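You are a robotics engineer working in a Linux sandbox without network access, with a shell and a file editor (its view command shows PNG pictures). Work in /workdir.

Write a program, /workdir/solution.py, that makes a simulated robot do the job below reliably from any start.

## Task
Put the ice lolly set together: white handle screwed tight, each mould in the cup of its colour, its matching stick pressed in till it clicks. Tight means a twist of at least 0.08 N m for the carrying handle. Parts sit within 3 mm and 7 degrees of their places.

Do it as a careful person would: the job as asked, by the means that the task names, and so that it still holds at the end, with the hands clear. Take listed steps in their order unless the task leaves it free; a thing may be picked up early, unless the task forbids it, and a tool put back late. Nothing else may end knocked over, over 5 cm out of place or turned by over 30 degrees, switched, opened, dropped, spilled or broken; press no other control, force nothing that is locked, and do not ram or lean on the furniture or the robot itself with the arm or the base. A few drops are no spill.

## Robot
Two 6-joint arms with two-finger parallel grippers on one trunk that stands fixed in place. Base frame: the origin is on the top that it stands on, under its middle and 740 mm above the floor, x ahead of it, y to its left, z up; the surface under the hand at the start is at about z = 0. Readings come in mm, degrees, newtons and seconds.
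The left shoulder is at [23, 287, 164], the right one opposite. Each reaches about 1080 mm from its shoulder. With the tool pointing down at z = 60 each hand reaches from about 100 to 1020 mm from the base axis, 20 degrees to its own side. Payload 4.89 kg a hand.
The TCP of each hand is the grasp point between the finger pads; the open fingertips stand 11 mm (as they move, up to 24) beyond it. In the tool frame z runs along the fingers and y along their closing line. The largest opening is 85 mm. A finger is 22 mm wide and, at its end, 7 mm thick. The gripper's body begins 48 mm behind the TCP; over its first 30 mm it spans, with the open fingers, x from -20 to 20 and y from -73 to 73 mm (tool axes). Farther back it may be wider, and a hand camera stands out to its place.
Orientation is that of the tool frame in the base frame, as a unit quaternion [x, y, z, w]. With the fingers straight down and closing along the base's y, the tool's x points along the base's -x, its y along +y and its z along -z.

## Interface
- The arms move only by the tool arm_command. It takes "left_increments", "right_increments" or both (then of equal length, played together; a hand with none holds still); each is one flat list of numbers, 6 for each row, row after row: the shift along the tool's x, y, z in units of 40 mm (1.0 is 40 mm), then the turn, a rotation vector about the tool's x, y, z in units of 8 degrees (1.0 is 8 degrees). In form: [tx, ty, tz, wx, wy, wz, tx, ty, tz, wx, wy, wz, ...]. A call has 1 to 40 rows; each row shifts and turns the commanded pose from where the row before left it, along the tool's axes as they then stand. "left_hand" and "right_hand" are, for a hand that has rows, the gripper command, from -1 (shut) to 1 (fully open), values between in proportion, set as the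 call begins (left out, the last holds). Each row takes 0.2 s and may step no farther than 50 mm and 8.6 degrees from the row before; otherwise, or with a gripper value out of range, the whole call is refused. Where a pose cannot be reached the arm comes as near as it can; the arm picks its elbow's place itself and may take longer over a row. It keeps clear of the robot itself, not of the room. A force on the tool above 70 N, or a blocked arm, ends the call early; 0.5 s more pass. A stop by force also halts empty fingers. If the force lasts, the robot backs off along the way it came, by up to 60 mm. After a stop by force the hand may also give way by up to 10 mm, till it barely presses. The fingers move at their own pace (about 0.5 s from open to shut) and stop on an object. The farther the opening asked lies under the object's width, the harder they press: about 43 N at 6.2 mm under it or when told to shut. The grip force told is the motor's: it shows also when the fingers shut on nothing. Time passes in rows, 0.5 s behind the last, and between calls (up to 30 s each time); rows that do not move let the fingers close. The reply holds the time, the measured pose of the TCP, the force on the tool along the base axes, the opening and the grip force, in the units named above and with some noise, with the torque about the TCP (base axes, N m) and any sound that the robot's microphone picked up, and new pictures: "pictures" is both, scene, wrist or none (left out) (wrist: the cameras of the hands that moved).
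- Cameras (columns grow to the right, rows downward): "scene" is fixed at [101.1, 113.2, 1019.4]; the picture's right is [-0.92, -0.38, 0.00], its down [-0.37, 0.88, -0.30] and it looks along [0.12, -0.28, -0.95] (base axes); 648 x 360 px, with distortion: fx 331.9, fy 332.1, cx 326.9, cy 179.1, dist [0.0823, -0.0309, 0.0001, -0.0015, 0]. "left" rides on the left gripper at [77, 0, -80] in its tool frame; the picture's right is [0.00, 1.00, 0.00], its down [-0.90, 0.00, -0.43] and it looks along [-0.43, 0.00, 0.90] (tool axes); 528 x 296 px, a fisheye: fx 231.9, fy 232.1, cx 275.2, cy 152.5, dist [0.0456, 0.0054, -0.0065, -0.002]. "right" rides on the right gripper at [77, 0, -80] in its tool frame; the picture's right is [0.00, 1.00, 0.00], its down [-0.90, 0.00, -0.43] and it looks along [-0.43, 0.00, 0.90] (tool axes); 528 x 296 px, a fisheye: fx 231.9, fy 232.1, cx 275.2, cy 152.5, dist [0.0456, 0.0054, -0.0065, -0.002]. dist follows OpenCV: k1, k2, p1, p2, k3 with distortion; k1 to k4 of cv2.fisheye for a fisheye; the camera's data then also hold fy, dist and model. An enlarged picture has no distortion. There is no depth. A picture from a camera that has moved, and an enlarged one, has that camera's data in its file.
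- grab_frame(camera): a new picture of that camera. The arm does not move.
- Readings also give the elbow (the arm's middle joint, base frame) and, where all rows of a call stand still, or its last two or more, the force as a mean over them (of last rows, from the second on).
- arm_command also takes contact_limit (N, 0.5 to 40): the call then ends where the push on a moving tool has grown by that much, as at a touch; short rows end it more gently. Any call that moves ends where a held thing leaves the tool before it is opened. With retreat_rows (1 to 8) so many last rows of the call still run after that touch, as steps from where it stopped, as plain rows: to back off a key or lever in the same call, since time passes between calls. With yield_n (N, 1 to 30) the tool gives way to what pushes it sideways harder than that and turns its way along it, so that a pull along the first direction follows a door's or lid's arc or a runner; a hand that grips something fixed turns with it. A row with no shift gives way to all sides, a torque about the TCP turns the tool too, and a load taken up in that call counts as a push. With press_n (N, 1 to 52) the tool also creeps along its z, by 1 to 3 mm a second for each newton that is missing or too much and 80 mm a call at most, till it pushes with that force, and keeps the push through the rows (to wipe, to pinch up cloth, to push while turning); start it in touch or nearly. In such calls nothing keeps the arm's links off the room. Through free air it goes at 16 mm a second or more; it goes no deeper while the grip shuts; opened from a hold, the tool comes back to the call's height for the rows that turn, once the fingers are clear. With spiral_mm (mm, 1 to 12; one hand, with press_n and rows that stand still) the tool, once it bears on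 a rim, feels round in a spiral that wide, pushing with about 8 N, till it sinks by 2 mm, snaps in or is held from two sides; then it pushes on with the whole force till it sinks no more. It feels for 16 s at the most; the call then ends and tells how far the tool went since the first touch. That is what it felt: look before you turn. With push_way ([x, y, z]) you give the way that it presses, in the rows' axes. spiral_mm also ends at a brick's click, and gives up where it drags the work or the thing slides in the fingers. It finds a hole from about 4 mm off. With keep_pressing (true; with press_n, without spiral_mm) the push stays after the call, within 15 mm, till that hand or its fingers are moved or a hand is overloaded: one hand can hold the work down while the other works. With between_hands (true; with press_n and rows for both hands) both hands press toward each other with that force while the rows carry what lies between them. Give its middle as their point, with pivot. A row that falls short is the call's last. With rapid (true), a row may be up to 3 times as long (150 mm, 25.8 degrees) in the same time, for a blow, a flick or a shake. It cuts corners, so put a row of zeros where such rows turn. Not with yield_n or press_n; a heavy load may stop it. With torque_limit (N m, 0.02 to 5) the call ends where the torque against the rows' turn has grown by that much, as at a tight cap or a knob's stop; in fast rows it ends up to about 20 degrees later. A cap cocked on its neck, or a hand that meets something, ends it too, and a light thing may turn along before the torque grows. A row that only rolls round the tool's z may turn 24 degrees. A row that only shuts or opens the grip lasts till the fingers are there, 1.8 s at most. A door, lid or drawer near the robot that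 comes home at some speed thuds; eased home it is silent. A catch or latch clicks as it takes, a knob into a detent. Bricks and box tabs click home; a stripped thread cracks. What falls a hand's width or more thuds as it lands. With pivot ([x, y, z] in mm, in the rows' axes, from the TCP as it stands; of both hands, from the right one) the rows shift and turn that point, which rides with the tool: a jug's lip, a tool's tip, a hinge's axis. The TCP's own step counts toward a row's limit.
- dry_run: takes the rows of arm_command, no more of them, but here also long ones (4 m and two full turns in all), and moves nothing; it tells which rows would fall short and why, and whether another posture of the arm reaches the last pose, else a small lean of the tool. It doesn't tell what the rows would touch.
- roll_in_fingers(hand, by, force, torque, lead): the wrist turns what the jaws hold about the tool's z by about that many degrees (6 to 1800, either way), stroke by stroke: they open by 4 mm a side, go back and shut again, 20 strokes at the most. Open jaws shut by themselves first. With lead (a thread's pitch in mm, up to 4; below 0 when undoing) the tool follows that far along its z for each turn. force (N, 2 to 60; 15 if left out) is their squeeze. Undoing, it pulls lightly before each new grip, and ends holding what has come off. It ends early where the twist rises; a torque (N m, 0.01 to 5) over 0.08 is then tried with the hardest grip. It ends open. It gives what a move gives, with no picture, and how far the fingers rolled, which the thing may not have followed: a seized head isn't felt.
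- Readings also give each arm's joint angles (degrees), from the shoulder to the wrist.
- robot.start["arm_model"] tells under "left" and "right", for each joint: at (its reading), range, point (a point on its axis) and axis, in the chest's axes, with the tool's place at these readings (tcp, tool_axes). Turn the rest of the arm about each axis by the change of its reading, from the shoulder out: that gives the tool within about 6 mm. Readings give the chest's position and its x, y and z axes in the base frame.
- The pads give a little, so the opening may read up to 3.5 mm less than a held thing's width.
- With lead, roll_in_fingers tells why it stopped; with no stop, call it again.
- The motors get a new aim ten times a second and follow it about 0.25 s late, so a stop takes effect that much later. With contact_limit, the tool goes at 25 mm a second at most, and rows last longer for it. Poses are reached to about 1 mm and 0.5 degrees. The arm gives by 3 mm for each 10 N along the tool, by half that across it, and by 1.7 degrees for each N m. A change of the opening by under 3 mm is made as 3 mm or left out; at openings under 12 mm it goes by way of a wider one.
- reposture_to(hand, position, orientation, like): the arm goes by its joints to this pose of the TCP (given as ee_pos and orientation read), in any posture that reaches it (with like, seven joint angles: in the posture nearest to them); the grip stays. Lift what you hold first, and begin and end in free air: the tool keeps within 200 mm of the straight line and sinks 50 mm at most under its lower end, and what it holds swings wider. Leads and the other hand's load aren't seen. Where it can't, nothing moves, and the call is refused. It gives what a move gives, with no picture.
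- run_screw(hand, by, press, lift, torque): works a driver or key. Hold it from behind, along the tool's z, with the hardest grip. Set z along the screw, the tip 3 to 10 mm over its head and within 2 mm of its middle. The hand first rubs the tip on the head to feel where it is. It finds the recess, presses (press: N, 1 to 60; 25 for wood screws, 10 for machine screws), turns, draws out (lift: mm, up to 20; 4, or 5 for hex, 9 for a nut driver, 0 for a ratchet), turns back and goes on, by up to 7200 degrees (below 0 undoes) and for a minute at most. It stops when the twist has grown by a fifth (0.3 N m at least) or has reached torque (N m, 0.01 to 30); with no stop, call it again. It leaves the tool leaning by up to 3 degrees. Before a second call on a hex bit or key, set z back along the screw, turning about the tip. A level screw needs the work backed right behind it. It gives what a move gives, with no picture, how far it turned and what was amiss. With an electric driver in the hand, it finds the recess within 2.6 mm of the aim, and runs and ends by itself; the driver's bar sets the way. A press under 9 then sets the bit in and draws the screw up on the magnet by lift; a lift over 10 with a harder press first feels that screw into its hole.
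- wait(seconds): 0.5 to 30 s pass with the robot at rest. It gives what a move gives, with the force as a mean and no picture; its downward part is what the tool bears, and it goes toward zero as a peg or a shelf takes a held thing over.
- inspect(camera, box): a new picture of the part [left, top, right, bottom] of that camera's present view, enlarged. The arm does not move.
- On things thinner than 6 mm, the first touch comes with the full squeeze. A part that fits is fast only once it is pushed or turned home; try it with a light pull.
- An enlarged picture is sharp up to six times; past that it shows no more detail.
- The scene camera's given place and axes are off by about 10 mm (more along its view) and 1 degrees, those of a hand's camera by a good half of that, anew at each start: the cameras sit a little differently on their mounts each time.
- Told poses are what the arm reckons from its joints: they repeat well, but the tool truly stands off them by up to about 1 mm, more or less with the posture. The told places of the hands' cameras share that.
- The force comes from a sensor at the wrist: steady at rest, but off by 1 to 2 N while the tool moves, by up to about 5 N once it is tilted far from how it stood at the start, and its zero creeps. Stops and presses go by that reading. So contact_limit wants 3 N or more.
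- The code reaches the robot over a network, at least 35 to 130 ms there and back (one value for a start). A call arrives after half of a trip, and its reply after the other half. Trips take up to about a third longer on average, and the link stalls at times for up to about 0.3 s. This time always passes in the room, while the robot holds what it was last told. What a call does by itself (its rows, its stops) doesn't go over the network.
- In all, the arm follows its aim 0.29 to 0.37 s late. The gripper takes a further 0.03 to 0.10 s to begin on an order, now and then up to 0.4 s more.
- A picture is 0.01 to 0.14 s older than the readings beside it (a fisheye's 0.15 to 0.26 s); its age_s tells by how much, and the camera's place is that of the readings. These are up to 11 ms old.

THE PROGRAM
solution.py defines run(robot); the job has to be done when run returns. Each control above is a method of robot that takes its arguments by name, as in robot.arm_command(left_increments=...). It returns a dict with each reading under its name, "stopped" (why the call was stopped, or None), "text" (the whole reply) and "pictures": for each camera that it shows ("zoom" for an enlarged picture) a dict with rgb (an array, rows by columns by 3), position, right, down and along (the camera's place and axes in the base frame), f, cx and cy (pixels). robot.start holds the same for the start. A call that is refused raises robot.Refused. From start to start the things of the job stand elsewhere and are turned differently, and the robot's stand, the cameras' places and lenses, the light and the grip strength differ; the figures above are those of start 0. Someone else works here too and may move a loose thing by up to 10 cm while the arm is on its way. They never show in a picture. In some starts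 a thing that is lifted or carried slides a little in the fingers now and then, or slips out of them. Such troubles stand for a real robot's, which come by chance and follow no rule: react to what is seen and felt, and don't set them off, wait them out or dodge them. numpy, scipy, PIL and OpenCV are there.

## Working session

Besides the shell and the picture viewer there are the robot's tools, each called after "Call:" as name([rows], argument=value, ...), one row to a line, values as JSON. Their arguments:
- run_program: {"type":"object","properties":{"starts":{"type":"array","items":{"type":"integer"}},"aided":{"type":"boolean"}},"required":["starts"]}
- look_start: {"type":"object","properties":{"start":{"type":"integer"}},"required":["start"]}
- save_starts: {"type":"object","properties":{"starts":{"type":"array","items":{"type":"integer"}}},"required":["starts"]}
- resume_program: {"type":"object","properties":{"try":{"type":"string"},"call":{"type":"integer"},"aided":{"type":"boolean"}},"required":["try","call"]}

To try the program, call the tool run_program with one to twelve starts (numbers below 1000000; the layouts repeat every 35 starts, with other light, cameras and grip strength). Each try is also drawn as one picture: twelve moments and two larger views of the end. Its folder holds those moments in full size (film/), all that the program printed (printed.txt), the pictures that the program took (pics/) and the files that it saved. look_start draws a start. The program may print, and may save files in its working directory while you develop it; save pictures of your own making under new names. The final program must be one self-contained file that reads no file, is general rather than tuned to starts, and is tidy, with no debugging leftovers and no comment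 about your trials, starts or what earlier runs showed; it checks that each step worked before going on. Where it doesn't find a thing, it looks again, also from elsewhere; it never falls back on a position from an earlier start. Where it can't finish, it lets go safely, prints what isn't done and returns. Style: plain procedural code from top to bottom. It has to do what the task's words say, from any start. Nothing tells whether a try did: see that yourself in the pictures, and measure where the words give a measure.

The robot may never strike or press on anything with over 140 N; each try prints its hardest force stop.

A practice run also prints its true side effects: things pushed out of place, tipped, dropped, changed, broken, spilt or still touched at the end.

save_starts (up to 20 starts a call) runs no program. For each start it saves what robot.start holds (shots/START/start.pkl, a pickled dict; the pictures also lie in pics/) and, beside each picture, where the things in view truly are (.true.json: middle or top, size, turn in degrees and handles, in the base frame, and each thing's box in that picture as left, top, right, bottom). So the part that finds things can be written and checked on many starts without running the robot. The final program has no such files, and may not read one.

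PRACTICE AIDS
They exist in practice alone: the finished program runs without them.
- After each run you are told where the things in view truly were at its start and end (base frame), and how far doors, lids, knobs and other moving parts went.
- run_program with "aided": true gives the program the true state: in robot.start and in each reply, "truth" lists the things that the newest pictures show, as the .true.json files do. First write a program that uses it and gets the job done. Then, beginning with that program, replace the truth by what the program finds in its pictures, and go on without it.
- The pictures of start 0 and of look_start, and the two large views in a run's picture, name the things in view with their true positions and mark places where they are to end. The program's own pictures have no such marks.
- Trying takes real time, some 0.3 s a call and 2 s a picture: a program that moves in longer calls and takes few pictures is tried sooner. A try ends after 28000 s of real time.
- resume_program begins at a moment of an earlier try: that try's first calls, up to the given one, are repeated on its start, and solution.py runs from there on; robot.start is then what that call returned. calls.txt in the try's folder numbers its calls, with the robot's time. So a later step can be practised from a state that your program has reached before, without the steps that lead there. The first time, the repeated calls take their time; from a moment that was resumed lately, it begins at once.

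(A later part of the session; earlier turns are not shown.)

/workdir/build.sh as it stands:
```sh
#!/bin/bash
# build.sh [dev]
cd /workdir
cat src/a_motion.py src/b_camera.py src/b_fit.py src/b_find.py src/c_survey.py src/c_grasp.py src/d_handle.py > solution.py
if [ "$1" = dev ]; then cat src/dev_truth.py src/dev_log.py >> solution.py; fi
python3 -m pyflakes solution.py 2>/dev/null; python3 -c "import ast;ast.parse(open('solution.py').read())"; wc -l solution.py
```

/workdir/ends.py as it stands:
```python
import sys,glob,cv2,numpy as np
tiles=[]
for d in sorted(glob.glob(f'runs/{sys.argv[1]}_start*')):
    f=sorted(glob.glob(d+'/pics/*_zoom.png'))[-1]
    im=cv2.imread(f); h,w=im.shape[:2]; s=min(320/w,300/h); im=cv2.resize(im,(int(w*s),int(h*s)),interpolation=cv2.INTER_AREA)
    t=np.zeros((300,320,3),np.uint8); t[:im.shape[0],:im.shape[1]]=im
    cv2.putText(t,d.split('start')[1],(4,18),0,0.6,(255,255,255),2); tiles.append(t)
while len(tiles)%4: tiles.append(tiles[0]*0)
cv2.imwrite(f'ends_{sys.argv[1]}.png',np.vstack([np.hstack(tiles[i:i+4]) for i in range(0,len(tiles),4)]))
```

```bash
cd /workdir && wc -l solution.py && cmp solution.py solution_033.py && echo same && ls runs | tail -20
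```

```text
1541 solution.py
same
026_start243
026_start244
026_start245
028_start235
029_start235
030_start236
031_start236
032_start236
033_start246
033_start247
033_start248
033_start249
033_start250
033_start251
033_start252
033_start253
033_start254
033_start255
033_start256
033_start257
```

```bash
cd /workdir && python ends.py 033 && cat runs/033_start257/printed.txt && cat runs/033_start256/printed.txt
```

```text
orange stick: the orange stick has to be taken anew
orange stick: the orange stick is not fast yet
The set is put together.
blue stick: the blue stick has left the right hand
The set is put together.
```

View /workdir/ends_033.png

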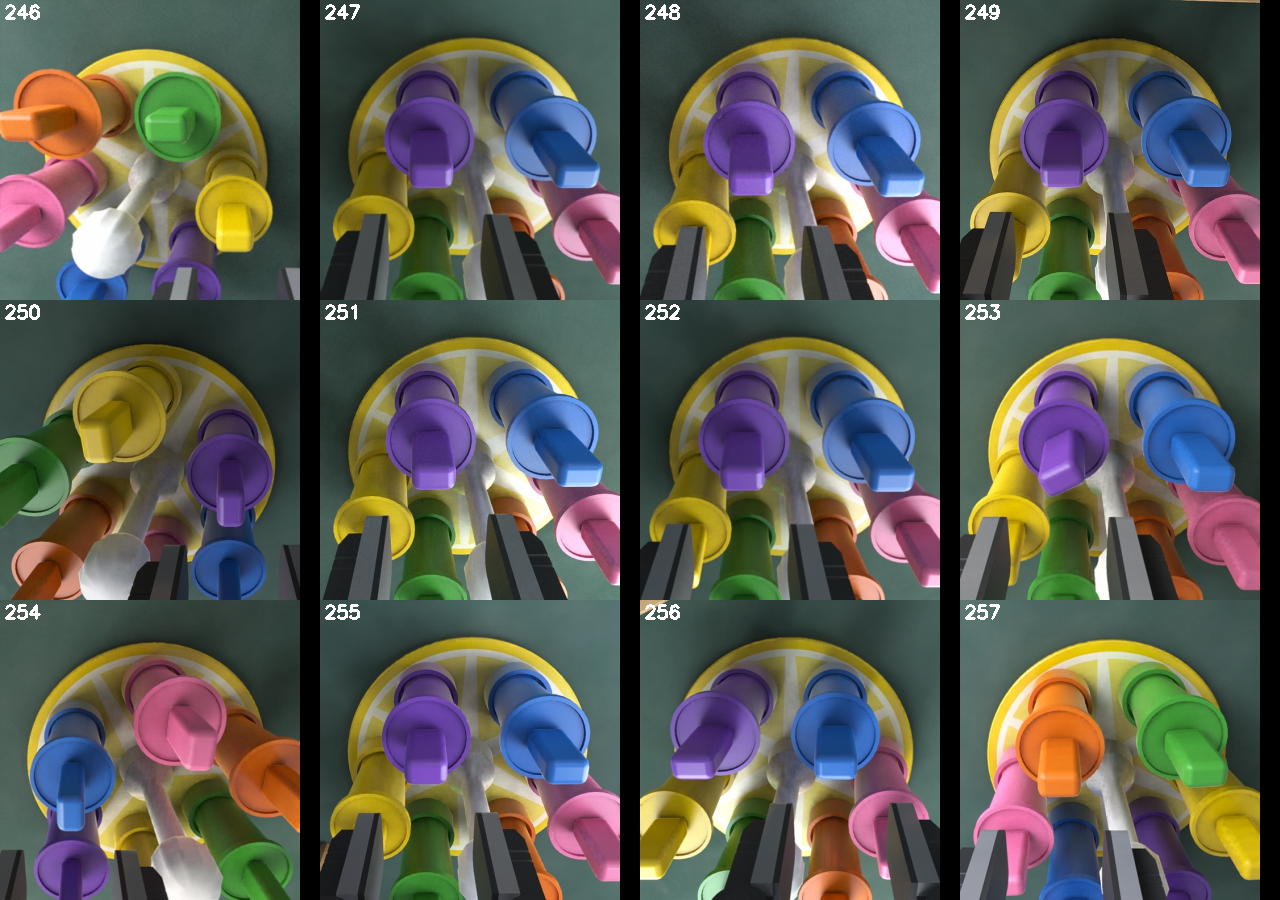

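```bash
cd /workdir && ls runs/033_start257 && grep -n -i -E "snap|click|heard" runs/033_start257/calls.txt | head -30; wc -l runs/033_start257/calls.txt; head -5 runs/033_start257/calls.txt | cut -c1-300
```

```text
calls.txt
film
film.png
pics
printed.txt
solution.py
500 runs/033_start257/calls.txt
1 1.3 s arm_command
2 2.5 s arm_command
3 4.5 s arm_command
4 6.9 s arm_command
5 7.0 s grab_frame
```

```bash
cd /workdir && cat src/d_handle.py
```

```text
# ---------------------------------------------------------------- holding parts

# How far a held part may be off, along and about the tool's axes: as it was gripped, and once it has slid.
AS_GRIPPED = (2, 1.5, 3, 0.5, 1.5, 0.5)
SLID = (4, 2, 4, 0.7, 5, 0.5)


def raise_hand(robot, hand, height):
    """Takes the tool straight up, as near to that height as it gets."""
    pose = tool_pose(hand)
    goals = np.array([shift(z=rise) @ pose for rise in np.arange(0, max(height - pose[2, 3], 0) + 10, 10)])
    q, good = solve(hand, goals, joints(hand))
    gaps = np.where(good, clearance(hand, q, now[hand + "_width"], held.get(hand), ignore=["stand", *done]), -1000)
    blocked = np.flatnonzero(gaps < min(gaps[0] - 2, 1))
    last = blocked[0] - 1 if len(blocked) else len(goals) - 1
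    if last > 0:
        slide(robot, hand, goals[last], step=30)


def back_off(robot, hand, distance):
    slide(robot, hand, tool_pose(hand) @ shift(z=-distance))


def held_pose(hand):
    return tool_pose(hand) @ held[hand][1]


def has_hold(robot, hand):
    """Whether there is something between the fingers.  If they do not press, they are shut anew first."""
    if now[hand + "_grip_force"] < 8:
        set_opening(robot, hand, 0)
    return now[hand + "_width"] > 2.5


def check_hold(robot, hand):
    if not has_hold(robot, hand):
        raise Failed(f"the {held.pop(hand)[0]} has left the {hand} hand")


def grip(robot, hand, name, pose):
    """Shuts the fingers on a part, which they centre and square.  Tells whether they have it."""
    in_hand = inv(tool_pose(hand)) @ pose
    width = set_opening(robot, hand, 0)
    axis = unit(in_hand[:3, 2] * [1, 0, 1])
    spot = np.dot([0, 0, 10] - in_hand[:3, 3], axis)
    least, most = {"mould": (28, 42), "stick": (10, 22) if spot > 0 else (2.5, 12),
                   "handle": (25, 38) if spot > 25 else (12, 19)}[kind(name)]
    if not least < width < most:
        return False
    edgewise = kind(name) == "stick" and width > (15 if spot > 0 else 7)
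    held[hand] = (name, frame(in_hand[:3, 3] * [1, 0, 1], axis, [0, 1, 0] if edgewise else np.cross([0, 1, 0], axis)))
    return True


def let_go(robot, hand, opening):
    set_opening(robot, hand, opening)
    things[held[hand][0]] = held_pose(hand)
    del held[hand]


def find_in_hand(views, hand):
    """Measures how a part sits in the fingers: much as before, unless it has plainly slid.  Tells if it is seen."""
    name, in_hand = held[hand]
    tool = tool_pose(hand)
    pose = fit(views, name, tool @ in_hand, AS_GRIPPED, tool, reaches=(4, 3, 2, 2, 1.5, 1, 1))
    to_beat = support(views, name, pose) + 0.12
    if to_beat < 0.85:
        offsets = np.mgrid[-15:16:3, 0:1, -12:31:3].reshape(3, -1).T @ tool[:3, :3].T
        swung = [tool @ shift(z=10) @ turn(y=swing) @ shift(z=-10) @ in_hand for swing in range(-42, 43, 7)]
        rough = sorted((match(views, name, start, offsets) for start in swung), key=lambda option: -option[0])[:3]
        for start in [pose] + [start for _, start in rough]:
            slid = fit(views, name, start, SLID, tool)
            if support(views, name, slid) > to_beat:
                pose, to_beat = slid, support(views, name, slid)
    seen = support(views, name, pose) > 0.3
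    if seen:
        held[hand] = (name, inv(tool) @ pose)
    return seen


def look_closely(robot, hand, name):
    """Fits a loose part's pose anew from close by.  From afar, its two ends may have been mistaken for each other."""
    views = [close_view(robot, hand, extent(name, things[name]), 8)]
    end_for_end = things[name] @ turn(x=180)
    resting = at_rest(name, end_for_end)
    poses = [fit(views, name, start, (9, 9, 0.3, 0.5, 0.5, 9))
             for start in (things[name], end_for_end if resting is None else resting)]
    shares = np.array([support(views, name, pose) for pose in poses]) - [0, 0.08]
    if shares.max() < 0.42:
        raise Failed(f"the {name} is not where it was")
    things[name] = poses[shares.argmax()]


def pick_up(robot, name):
    """Takes hold of a loose part, after a close look at it.  Gives the hand."""
    for _ in range(3):
        hand, grasp, opening = choose_grasp(robot, name)
        set_opening(robot, hand, opening)
        planned = things[name]
        travel(robot, hand, planned @ grasp @ shift(z=-100), rest=0)
        slide(robot, hand, planned @ grasp @ shift(z=-LOOK_GAP), rest=2)
        look_closely(robot, hand, name)
        if alike(planned, things[name], 5, 8):
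            break
        back_off(robot, hand, 60)
    else:
        raise Failed(f"it is not clear how the {name} lies")
    goal = things[name] @ grasp
    slide(robot, hand, goal @ shift(z=-LOOK_GAP), rest=0)
    slide(robot, hand, goal, step=5, contact_limit=4)
    if not alike(tool_pose(hand), goal, 4, 3):
        back_off(robot, hand, LOOK_GAP)
        raise Failed(f"something is in the way of the {name}")
    if not grip(robot, hand, name, things[name]):
        set_opening(robot, hand, max(opening, now[hand + "_width"] + 10))
        back_off(robot, hand, LOOK_GAP)
        raise Failed(f"the {hand} hand missed the {name}")
    del things[name]
    return hand


def lift(robot, hand):
    """Lifts a part that has just been gripped till it hangs clear of the others."""
    follow(robot, hand, way_out(hand, tool_pose(hand), *held[hand]), rest=0)
    check_hold(robot, hand)
    raise_hand(robot, hand, tool_pose(hand)[2, 3] + 95 - lowest(held[hand][0], held_pose(hand)))
    check_hold(robot, hand)


def put_down(robot, hand):
    """Sets a held part down on a free spot of the table."""
    name, in_hand = held[hand]
    park(robot, OTHER[hand])
    attitude = turn(y=180)
    if held_by_top(in_hand):
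        attitude = turn(y=120) if kind(name) == "stick" else inv(in_hand @ shift(*inv(in_hand)[:3, 3]))
    height = 25 - lowest(name, attitude @ in_hand)
    goals = np.array([shift(x, y, height) @ turn(z=heading) @ attitude for heading in range(0, 360, 60)
                      for x in range(160, 441, 40) for y in range(-400, 201, 40)])
    middles = (goals @ in_hand)[:, :3, 3] * [1, 1, 0] + 20 * UP
    room = np.min([distance_to(other, pose, middles) - 50 for other, pose in things.items()], axis=0)
    room = np.minimum(room, rate(hand, [shift(z=rise) @ goals for rise in (80, 0, -25)], 85) + 15)
    goal = goals[np.argmax(np.minimum(room, 50) - np.linalg.norm(middles - tool_pose(hand)[:3, 3], axis=1) / 30)]
    travel(robot, hand, shift(z=80) @ goal)
    slide(robot, hand, shift(z=15) @ goal, rest=0)
    slide(robot, hand, shift(z=-35) @ goal, step=4, contact_limit=3)
    let_go(robot, hand, now[hand + "_width"] + 25)
    back_off(robot, hand, LOOK_GAP)
    raise_hand(robot, hand, 200)


def give_up_grip(robot, hand):
    """Sets down a part that is held to no avail, so that it is looked for and picked up again."""
    name = held[hand][0]
    put_down(robot, hand)
    raise Failed(f"the {name} has to be taken anew")


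def meet(robot, giver):
    """Holds a part out to the other hand, which comes up and looks.  Gives that hand's grasp, in the part's frame."""
    name, taker = held[giver][0], OTHER[giver]
    for _ in range(3):
        park(robot, taker)
        meeting = choose_meeting(giver)
        if meeting is None:
            break
        pose, grasp = meeting
        set_opening(robot, taker, TOP_GRASP[kind(name)][1] + 8)
        travel(robot, giver, pose @ inv(held[giver][1]))
        travel(robot, taker, pose @ grasp @ shift(z=-100), rest=0)
        slide(robot, taker, pose @ grasp @ shift(z=-LOOK_GAP), rest=2)
        seen = has_hold(robot, giver) and find_in_hand([close_view(robot, taker, extent(name, pose), 12)], giver)
        if seen and alike(pose, held_pose(giver), 8, 8):
            return grasp
        back_off(robot, taker, 60)
        check_hold(robot, giver)
    give_up_grip(robot, giver)


def hand_over(robot, giver):
    """Passes a part to the other hand, which takes it by its top end.  Gives that hand."""
    name, taker = held[giver][0], OTHER[giver]
    grasp = meet(robot, giver)
    goal, opening = held_pose(giver) @ grasp, now[taker + "_width"]
    slide(robot, taker, goal @ shift(z=-LOOK_GAP), rest=0)
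    slide(robot, taker, goal, step=5, contact_limit=4)
    if not (alike(tool_pose(taker), goal, 5, 3) and grip(robot, taker, name, held_pose(giver))):
        set_opening(robot, taker, opening)
        back_off(robot, taker, 80)
        raise Failed(f"the {taker} hand did not get the {name}")
    set_opening(robot, giver, now[giver + "_width"] + 20)
    del held[giver]
    back_off(robot, giver, 70)
    check_hold(robot, taker)
    return taker


# ---------------------------------------------------------------- setting parts in

def find_stand_again(views):
    """Fits the stand's place anew: much as before, unless it has plainly moved or turned."""
    moved = fit(views, "stand", things["stand"], ON_TABLE)
    span = 12 if support(views, "cups", moved) > 0.45 else 180
    turned = max((moved @ turn(z=yaw) for yaw in range(-span, span, 2)), key=lambda pose: support(views, "cups", pose))
    poses = [fit(views, "stand", pose, ON_TABLE, reaches=(2, 1.5, 1, 1)) for pose in (things["stand"], turned)]
    shares = np.array([support(views, "stand", pose) + support(views, "cups", pose) for pose in poses]) + [0.1, 0]
    if shares.max() < 0.6:
        raise Failed("the stand is not where it was")
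    move_stand(poses[shares.argmax()])


def look_at_stand(robot, hand, points):
    """Takes a close view of the stand and of the points, and fits the stand's place anew."""
    views = [close_view(robot, hand, np.vstack([extent("stand", things["stand"]), points]))]
    find_stand_again(views)
    return views


def aim(robot, hand):
    """Brings a held part over its place, by what the camera sees of both.  Gives the tool's pose at the seat."""
    name = held[hand][0]
    park(robot, OTHER[hand])
    check_hold(robot, hand)
    seen = find_in_hand([close_view(robot, hand, extent(name, held_pose(hand)), 12)], hand)
    roll = choose_roll(hand) if seen else None
    if roll is None:
        give_up_grip(robot, hand)
    seat, hover = place(name) @ turn(z=roll), shift(z=ENTRY[kind(name)] + HOVER)
    travel(robot, hand, shift(z=max(73, 150 - seat[2, 3])) @ seat @ inv(held[hand][1]), rest=2)
    for _ in range(5):
        check_hold(robot, hand)
        stand = things["stand"]
        views = look_at_stand(robot, hand, extent(name, held_pose(hand)))
        if not alike(stand, things["stand"], 20, 20):
            raise Failed("the stand has moved")
        find_in_hand(views, hand)
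        seat = place(name) @ turn(z=roll)
        if kind(name) == "stick":
            mould = name.replace("stick", "mould")
            found = fit(views, mould, place(mould), (1, 1, 0.1, 1, 1, 0.1), reaches=(3, 2, 1.5, 1, 1))
            seat[:2, 3] = (found @ shift(z=41))[:2, 3]
        if alike(hover @ seat, held_pose(hand), 4, 4):
            break
        slide(robot, hand, hover @ seat @ inv(held[hand][1]), rest=2)
    return seat @ inv(held[hand][1])


def height_over_seat(hand):
    return held_pose(hand)[2, 3] - SEAT_HEIGHT[kind(held[hand][0])]


def press(robot, hand, force, **options):
    """Pushes straight down."""
    follow(robot, hand, [], press_n=force, push_way=list(-tool_pose(hand)[2, :3]), **options)


def set_in(robot, hand):
    """Lowers a held part into its place, till it bears there."""
    name = held[hand][0]
    clicked.discard(name)
    for _ in range(3):
        goal = aim(robot, hand)
        slide(robot, hand, shift(z=tool_pose(hand)[2, 3] - goal[2, 3]) @ goal, rest=0)
        slide(robot, hand, shift(z=ENTRY[kind(name)] + 6) @ goal)
        touched = slide(robot, hand, shift(z=-8) @ goal, step=3, contact_limit=5)
        check_hold(robot, hand)
        if touched and name not in clicked and height_over_seat(hand) > (9 if kind(name) == "handle" else 4):
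            press(robot, hand, 10, rest=3, spiral_mm=4)
            check_hold(robot, hand)
        if name in clicked or (touched and height_over_seat(hand) < 9):
            return
        slide(robot, hand, shift(z=ENTRY[kind(name)] + HOVER - height_over_seat(hand)) @ tool_pose(hand))
    raise Failed(f"the {name} does not go in")


def press_home(robot, hand):
    """Presses a stick in, harder each time, till it clicks."""
    name = held[hand][0]
    for force in (12, 22, 35):
        if name not in clicked:
            press(robot, hand, force, rest=8)
    return name in clicked


def twist(robot, hand, degrees, step, **options):
    """Rolls the tool about its own z.  Gives why it stopped, or None."""
    count = max(1, int(np.ceil(abs(degrees) / step)))
    rows = [0, 0, 0, 0, 0, float(degrees) / count / 8] * count + [0] * 12
    now.update(robot.arm_command(**{hand + "_increments": rows}, **options))
    return now["stopped"]


def grip_knob(robot, hand, over_knob):
    """Turns the open hand back and grips the handle's knob anew.  A grip on the way, at a right angle to the last one,
    centres the stand under the hand.  Gives the twist that the hand read while it was open."""
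    for roll in (-80, -170):
        set_opening(robot, hand, TOP_GRASP["handle"][1])
        slide(robot, hand, frame(over_knob, -UP, tool_pose(hand)[:3, 0]), rest=0)
        twist(robot, hand, roll - wrist_roll(hand), 24)
        resting = now[hand + "_ft_torque"][2]
        if not 26 < set_opening(robot, hand, 0) < 32:
            return None
    return resting


def screw_tight(robot, hand):
    """Screws the handle onto the stud, stroke by stroke.  The push keeps the stand from turning along."""
    start = tool_pose(hand)
    axis = frame((held_pose(hand) @ shift(z=-60))[:3, 3], -UP, start[:3, 0])
    first_turn = [axis @ turn(z=degrees) @ inv(axis) @ start
                  for degrees in np.arange(6, min(120, 170 - wrist_roll(hand)), 6)]
    at_end = follow(robot, hand, first_turn, press_n=8, torque_limit=0.15)
    over_knob = np.array([*axis[:2, 3], SEAT_HEIGHT["handle"] + top_grasp("handle", 0)[2, 3] + 3])
    for _ in range(9):
        resting = grip_knob(robot, hand, over_knob)
        if resting is None:
            break
        for _ in range(6 if at_end else 0):
            twist(robot, hand, 7, 2, press_n=12)
            if now[hand + "_ft_torque"][2] - resting > 0.2:
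                return True
        at_end = twist(robot, hand, 165 - wrist_roll(hand), 9, press_n=10, torque_limit=0.15)
    return False


def assemble(robot, name):
    """Takes a part from where it is to its place, makes it fast, and looks whether it sits there."""
    for hand in list(held):
        if held[hand][0] != name:
            put_down(robot, hand)
        elif setbacks[name] > 1:
            give_up_grip(robot, hand)
    if not held and name not in things:
        raise Failed(f"the {name} is not to be seen")
    seated = not held and near_place(name)
    hand = next(iter(held)) if held else pick_up(robot, name)
    if not seated:
        lift(robot, hand)
        if not held_by_top(held[hand][1]):
            hand = hand_over(robot, hand)
        set_in(robot, hand)
    fast = True
    if kind(name) == "handle":
        fast = screw_tight(robot, hand)
    elif kind(name) == "stick":
        fast = press_home(robot, hand) or seated
    let_go(robot, hand, TOP_GRASP[kind(name)][1])
    back_off(robot, hand, 45)
    if not fast:
        raise Failed(f"the {name} is not fast yet")
    done.add(name)
    things[name] = place(name)
    raise_hand(robot, hand, 190)
    if not in_place(look_at_stand(robot, hand, extent(name, place(name))), name):
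        raise Failed(f"the {name} does not seem to sit in its place")


# ---------------------------------------------------------------- the job

def next_part():
    """The part to go on with.  Of the first kind that is not finished: the one in a hand, else one that has fallen onto
    the stand, else the least troublesome."""
    todo = [name for name in PARTS if name not in done and setbacks[name] < PATIENCE
            and (kind(name) != "stick" or name.replace("stick", "mould") in done)]
    todo = [name for name in todo if kind(name) == kind(todo[0])]
    on_stand = [name for name in todo if name in things and np.hypot(*(things[name] - things["stand"])[:2, 3]) < 100]
    return min(todo, key=lambda name: (name not in in_hands(), setbacks[name] - 3 * (name in on_stand)), default=None)


def recover(robot):
    """After a step that failed: takes note of what the hands still hold, and raises them."""
    now.update(robot.wait(seconds=1))
    for hand in sorted(HANDS, key=lambda hand: hand in held):
        if hand in held and not has_hold(robot, hand):
            del held[hand]
        raise_hand(robot, hand, 200)


def run(robot):
    now.update(robot.start)
    load_arms(robot.start)
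    load_cameras(robot.start)
    things.update(room=np.eye(4), walls=shift(760, -535), leaflet=shift(455) @ turn(y=36))
    for hand in HANDS:
        slide(robot, hand, shift(z=max(0, 350 - tool_pose(hand)[2, 3])) @ tool_pose(hand), step=45)
    while setbacks["survey"] < PATIENCE:
        name = "survey"
        try:
            survey(robot)
            if not next_part():
                break
            while name := next_part():
                assemble(robot, name)
        except (Failed, robot.Refused) as trouble:
            print(f"{name}: {trouble}")
            setbacks[name] += 1
            recover(robot)
    for hand in HANDS:
        try:
            if hand in held:
                put_down(robot, hand)
            park(robot, hand)
        except (Failed, robot.Refused) as trouble:
            print(trouble)
    missing = [name for name in PARTS if name not in done]
    print("Not done: " + ", ".join(missing) if missing else "The set is put together.")
```

```bash
cd /workdir && tail -75 runs/033_start257/calls.txt; ls runs/033_start257/pics | tail -20; ls runs/033_start257/film; cat mont.py; cat mkresume2.py
```

```text
426 811.3 s arm_command
427 812.6 s arm_command
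428 815.3 s arm_command
429 824.3 s arm_command
430 825.2 s arm_command
431 827.9 s arm_command
432 829.6 s arm_command
433 829.7 s inspect
434 830.7 s arm_command
435 833.2 s arm_command
436 834.7 s arm_command
437 836.2 s arm_command
438 837.7 s arm_command
439 841.6 s arm_command
440 841.7 s inspect
441 848.5 s arm_command
442 848.6 s inspect
443 850.0 s arm_command
444 851.1 s arm_command
445 856.2 s arm_command
446 858.5 s arm_command
447 860.8 s arm_command
448 863.0 s arm_command
449 865.5 s arm_command
450 866.8 s arm_command
451 868.4 s wait
452 869.6 s arm_command
453 876.1 s arm_command
454 876.2 s grab_frame
455 880.2 s arm_command
456 880.3 s grab_frame
457 886.6 s arm_command
458 886.7 s grab_frame
459 890.8 s arm_command
460 890.8 s grab_frame
461 894.2 s arm_command
462 896.5 s arm_command
463 896.6 s grab_frame
464 900.4 s arm_command
465 900.5 s grab_frame
466 906.8 s arm_command
467 906.9 s grab_frame
468 911.5 s arm_command
469 911.6 s grab_frame
470 937.2 s dry_run
471 938.7 s arm_command
472 944.1 s arm_command
473 945.8 s arm_command
474 945.9 s inspect
475 946.8 s arm_command
476 949.3 s arm_command
477 950.8 s arm_command
478 953.0 s arm_command
479 955.0 s arm_command
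480 956.3 s arm_command
481 957.6 s arm_command
482 957.7 s inspect
483 964.5 s arm_command
484 964.6 s grab_frame
485 968.5 s arm_command
486 968.5 s grab_frame
487 974.8 s arm_command
488 974.9 s grab_frame
489 979.0 s arm_command
490 979.1 s grab_frame
491 981.9 s arm_command
492 984.1 s arm_command
493 984.2 s grab_frame
494 988.2 s arm_command
495 988.3 s grab_frame
496 994.6 s arm_command
497 994.7 s grab_frame
498 998.7 s arm_command
499 998.8 s grab_frame
500 1005.9 s arm_command
524_zoom.json
524_zoom.png
533_zoom.json
533_zoom.png
535_right.json
535_right.png
537_right.json
537_right.png
539_right.json
539_right.png
541_right.json
541_right.png
544_left.json
544_left.png
546_left.json
546_left.png
548_left.json
548_left.png
550_left.json
550_left.png
00_0s.png
01_47s.png
02_90s.png
03_133s.png
04_194s.png
05_246s.png
06_341s.png
07_423s.png
08_587s.png
09_810s.png
10_907s.png
11_1006s.png
import sys,glob,cv2,numpy as np,json
run,lo,hi=sys.argv[1],int(sys.argv[2]),int(sys.argv[3]); pat=sys.argv[4] if len(sys.argv)>4 else 'zoom'
fs=[f for f in sorted(glob.glob(f'runs/{run}/pics/*.png'),key=lambda f:int(f.split('/')[-1].split('_')[0])) if lo<=int(f.split('/')[-1].split('_')[0])<=hi and pat in f.split('/')[-1]]
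print([f.split('/')[-1] for f in fs])
ts=[]
for f in fs[:12]:
    im=cv2.imread(f);h,w=im.shape[:2];s=min(320/w,310/h);im=cv2.resize(im,(int(w*s),int(h*s)),interpolation=cv2.INTER_AREA)
    t=np.zeros((310,320,3),np.uint8);t[:im.shape[0],:im.shape[1]]=im;cv2.putText(t,f.split('/')[-1][:-4],(4,18),0,0.6,(0,0,255),2);ts.append(t)
while len(ts)%4: ts.append(ts[0]*0)
cv2.imwrite(sys.argv[5] if len(sys.argv)>5 else 'tmp_a.png',np.vstack([np.hstack(ts[i:i+4]) for i in range(0,len(ts),4)]))
# mkresume2.py START LIMIT "not done,..." [name to be first taken end for end] : dev build for resuming a try
import sys,pickle,os,numpy as np
os.system('./build.sh dev')
st=pickle.load(open(f'shots_extra/{sys.argv[1]}/start.pkl','rb'))
def plain(x):
    if isinstance(x,dict): return {k:plain(v) for k,v in x.items()}
    if isinstance(x,(list,tuple,np.ndarray)): return [plain(v) for v in x]
    return x.item() if isinstance(x,np.generic) else x
keep={k:plain(st[k]) for k in ('arm_model','chest axes','chest position')}
open('solution.py','a').write(f'''
_run2 = run
def run(robot):
    global _LIMIT
    start = {{**{keep!r}, **robot.wait(seconds=0.5)}}
    shots = {{h: robot.grab_frame(camera=h) for h in HANDS}}
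    start['pictures'] = {{h: shots[h]['pictures'][h] for h in HANDS}}
    now.update(start)
    for h in HANDS:
        if start[h + '_grip_force'] > 20 and start[h + '_width'] > 3:
            n = {sys.argv[3].split(',')[0]!r}
            ih = inv(tool_pose(h)) @ truth_things(shots['left']['truth'] + shots['right']['truth'])[n]
            ax = unit(ih[:3, 2] * [1, 0, 1]); held[h] = (n, frame(ih[:3, 3] * [1, 0, 1], ax, np.cross([0, 1, 0], ax)))
    _LIMIT = start['t'] + {sys.argv[2]}
    done.update(n for n in PARTS if n not in {sys.argv[3].split(',')!r})
    class R:
        Refused = robot.Refused
        def __getattr__(s, n): return start if n == 'start' else getattr(robot, n)
    _run2(R())
_first_survey = first_survey
def first_survey(robot):
    views = _first_survey(robot); move_stand(things['stand'])
    for n in done: things[n] = place(n)
    return views
_tour = tour
def tour(robot, hand, points, *a):
    if a: move_stand(things['stand']); points = [(e + 70 * UP, t, h) for e, t, h in points]
    return _tour(robot, hand, points, *a)
_search2, _wrong = search, {sys.argv[4:]!r}
def search(views, name, last, enough):
    out = _search2(views, name, last, enough)
    if name in _wrong and out is not None:
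        _wrong.remove(name)
        if out[:3, 2] @ [0.58, -0.81, 0] > 0: out = out @ turn(x=180)
        out = at_rest(name, out) if at_rest(name, out) is not None else out
        _note('taken end for end', np.round(out[:3, 2], 2))
    return out
_next_part = next_part
def next_part():
    if {sys.argv[3].split(',')[0]!r} in done and len({sys.argv[3].split(',')!r}) > 2: raise TimeoutError('enough')
    return _next_part()
''')
```

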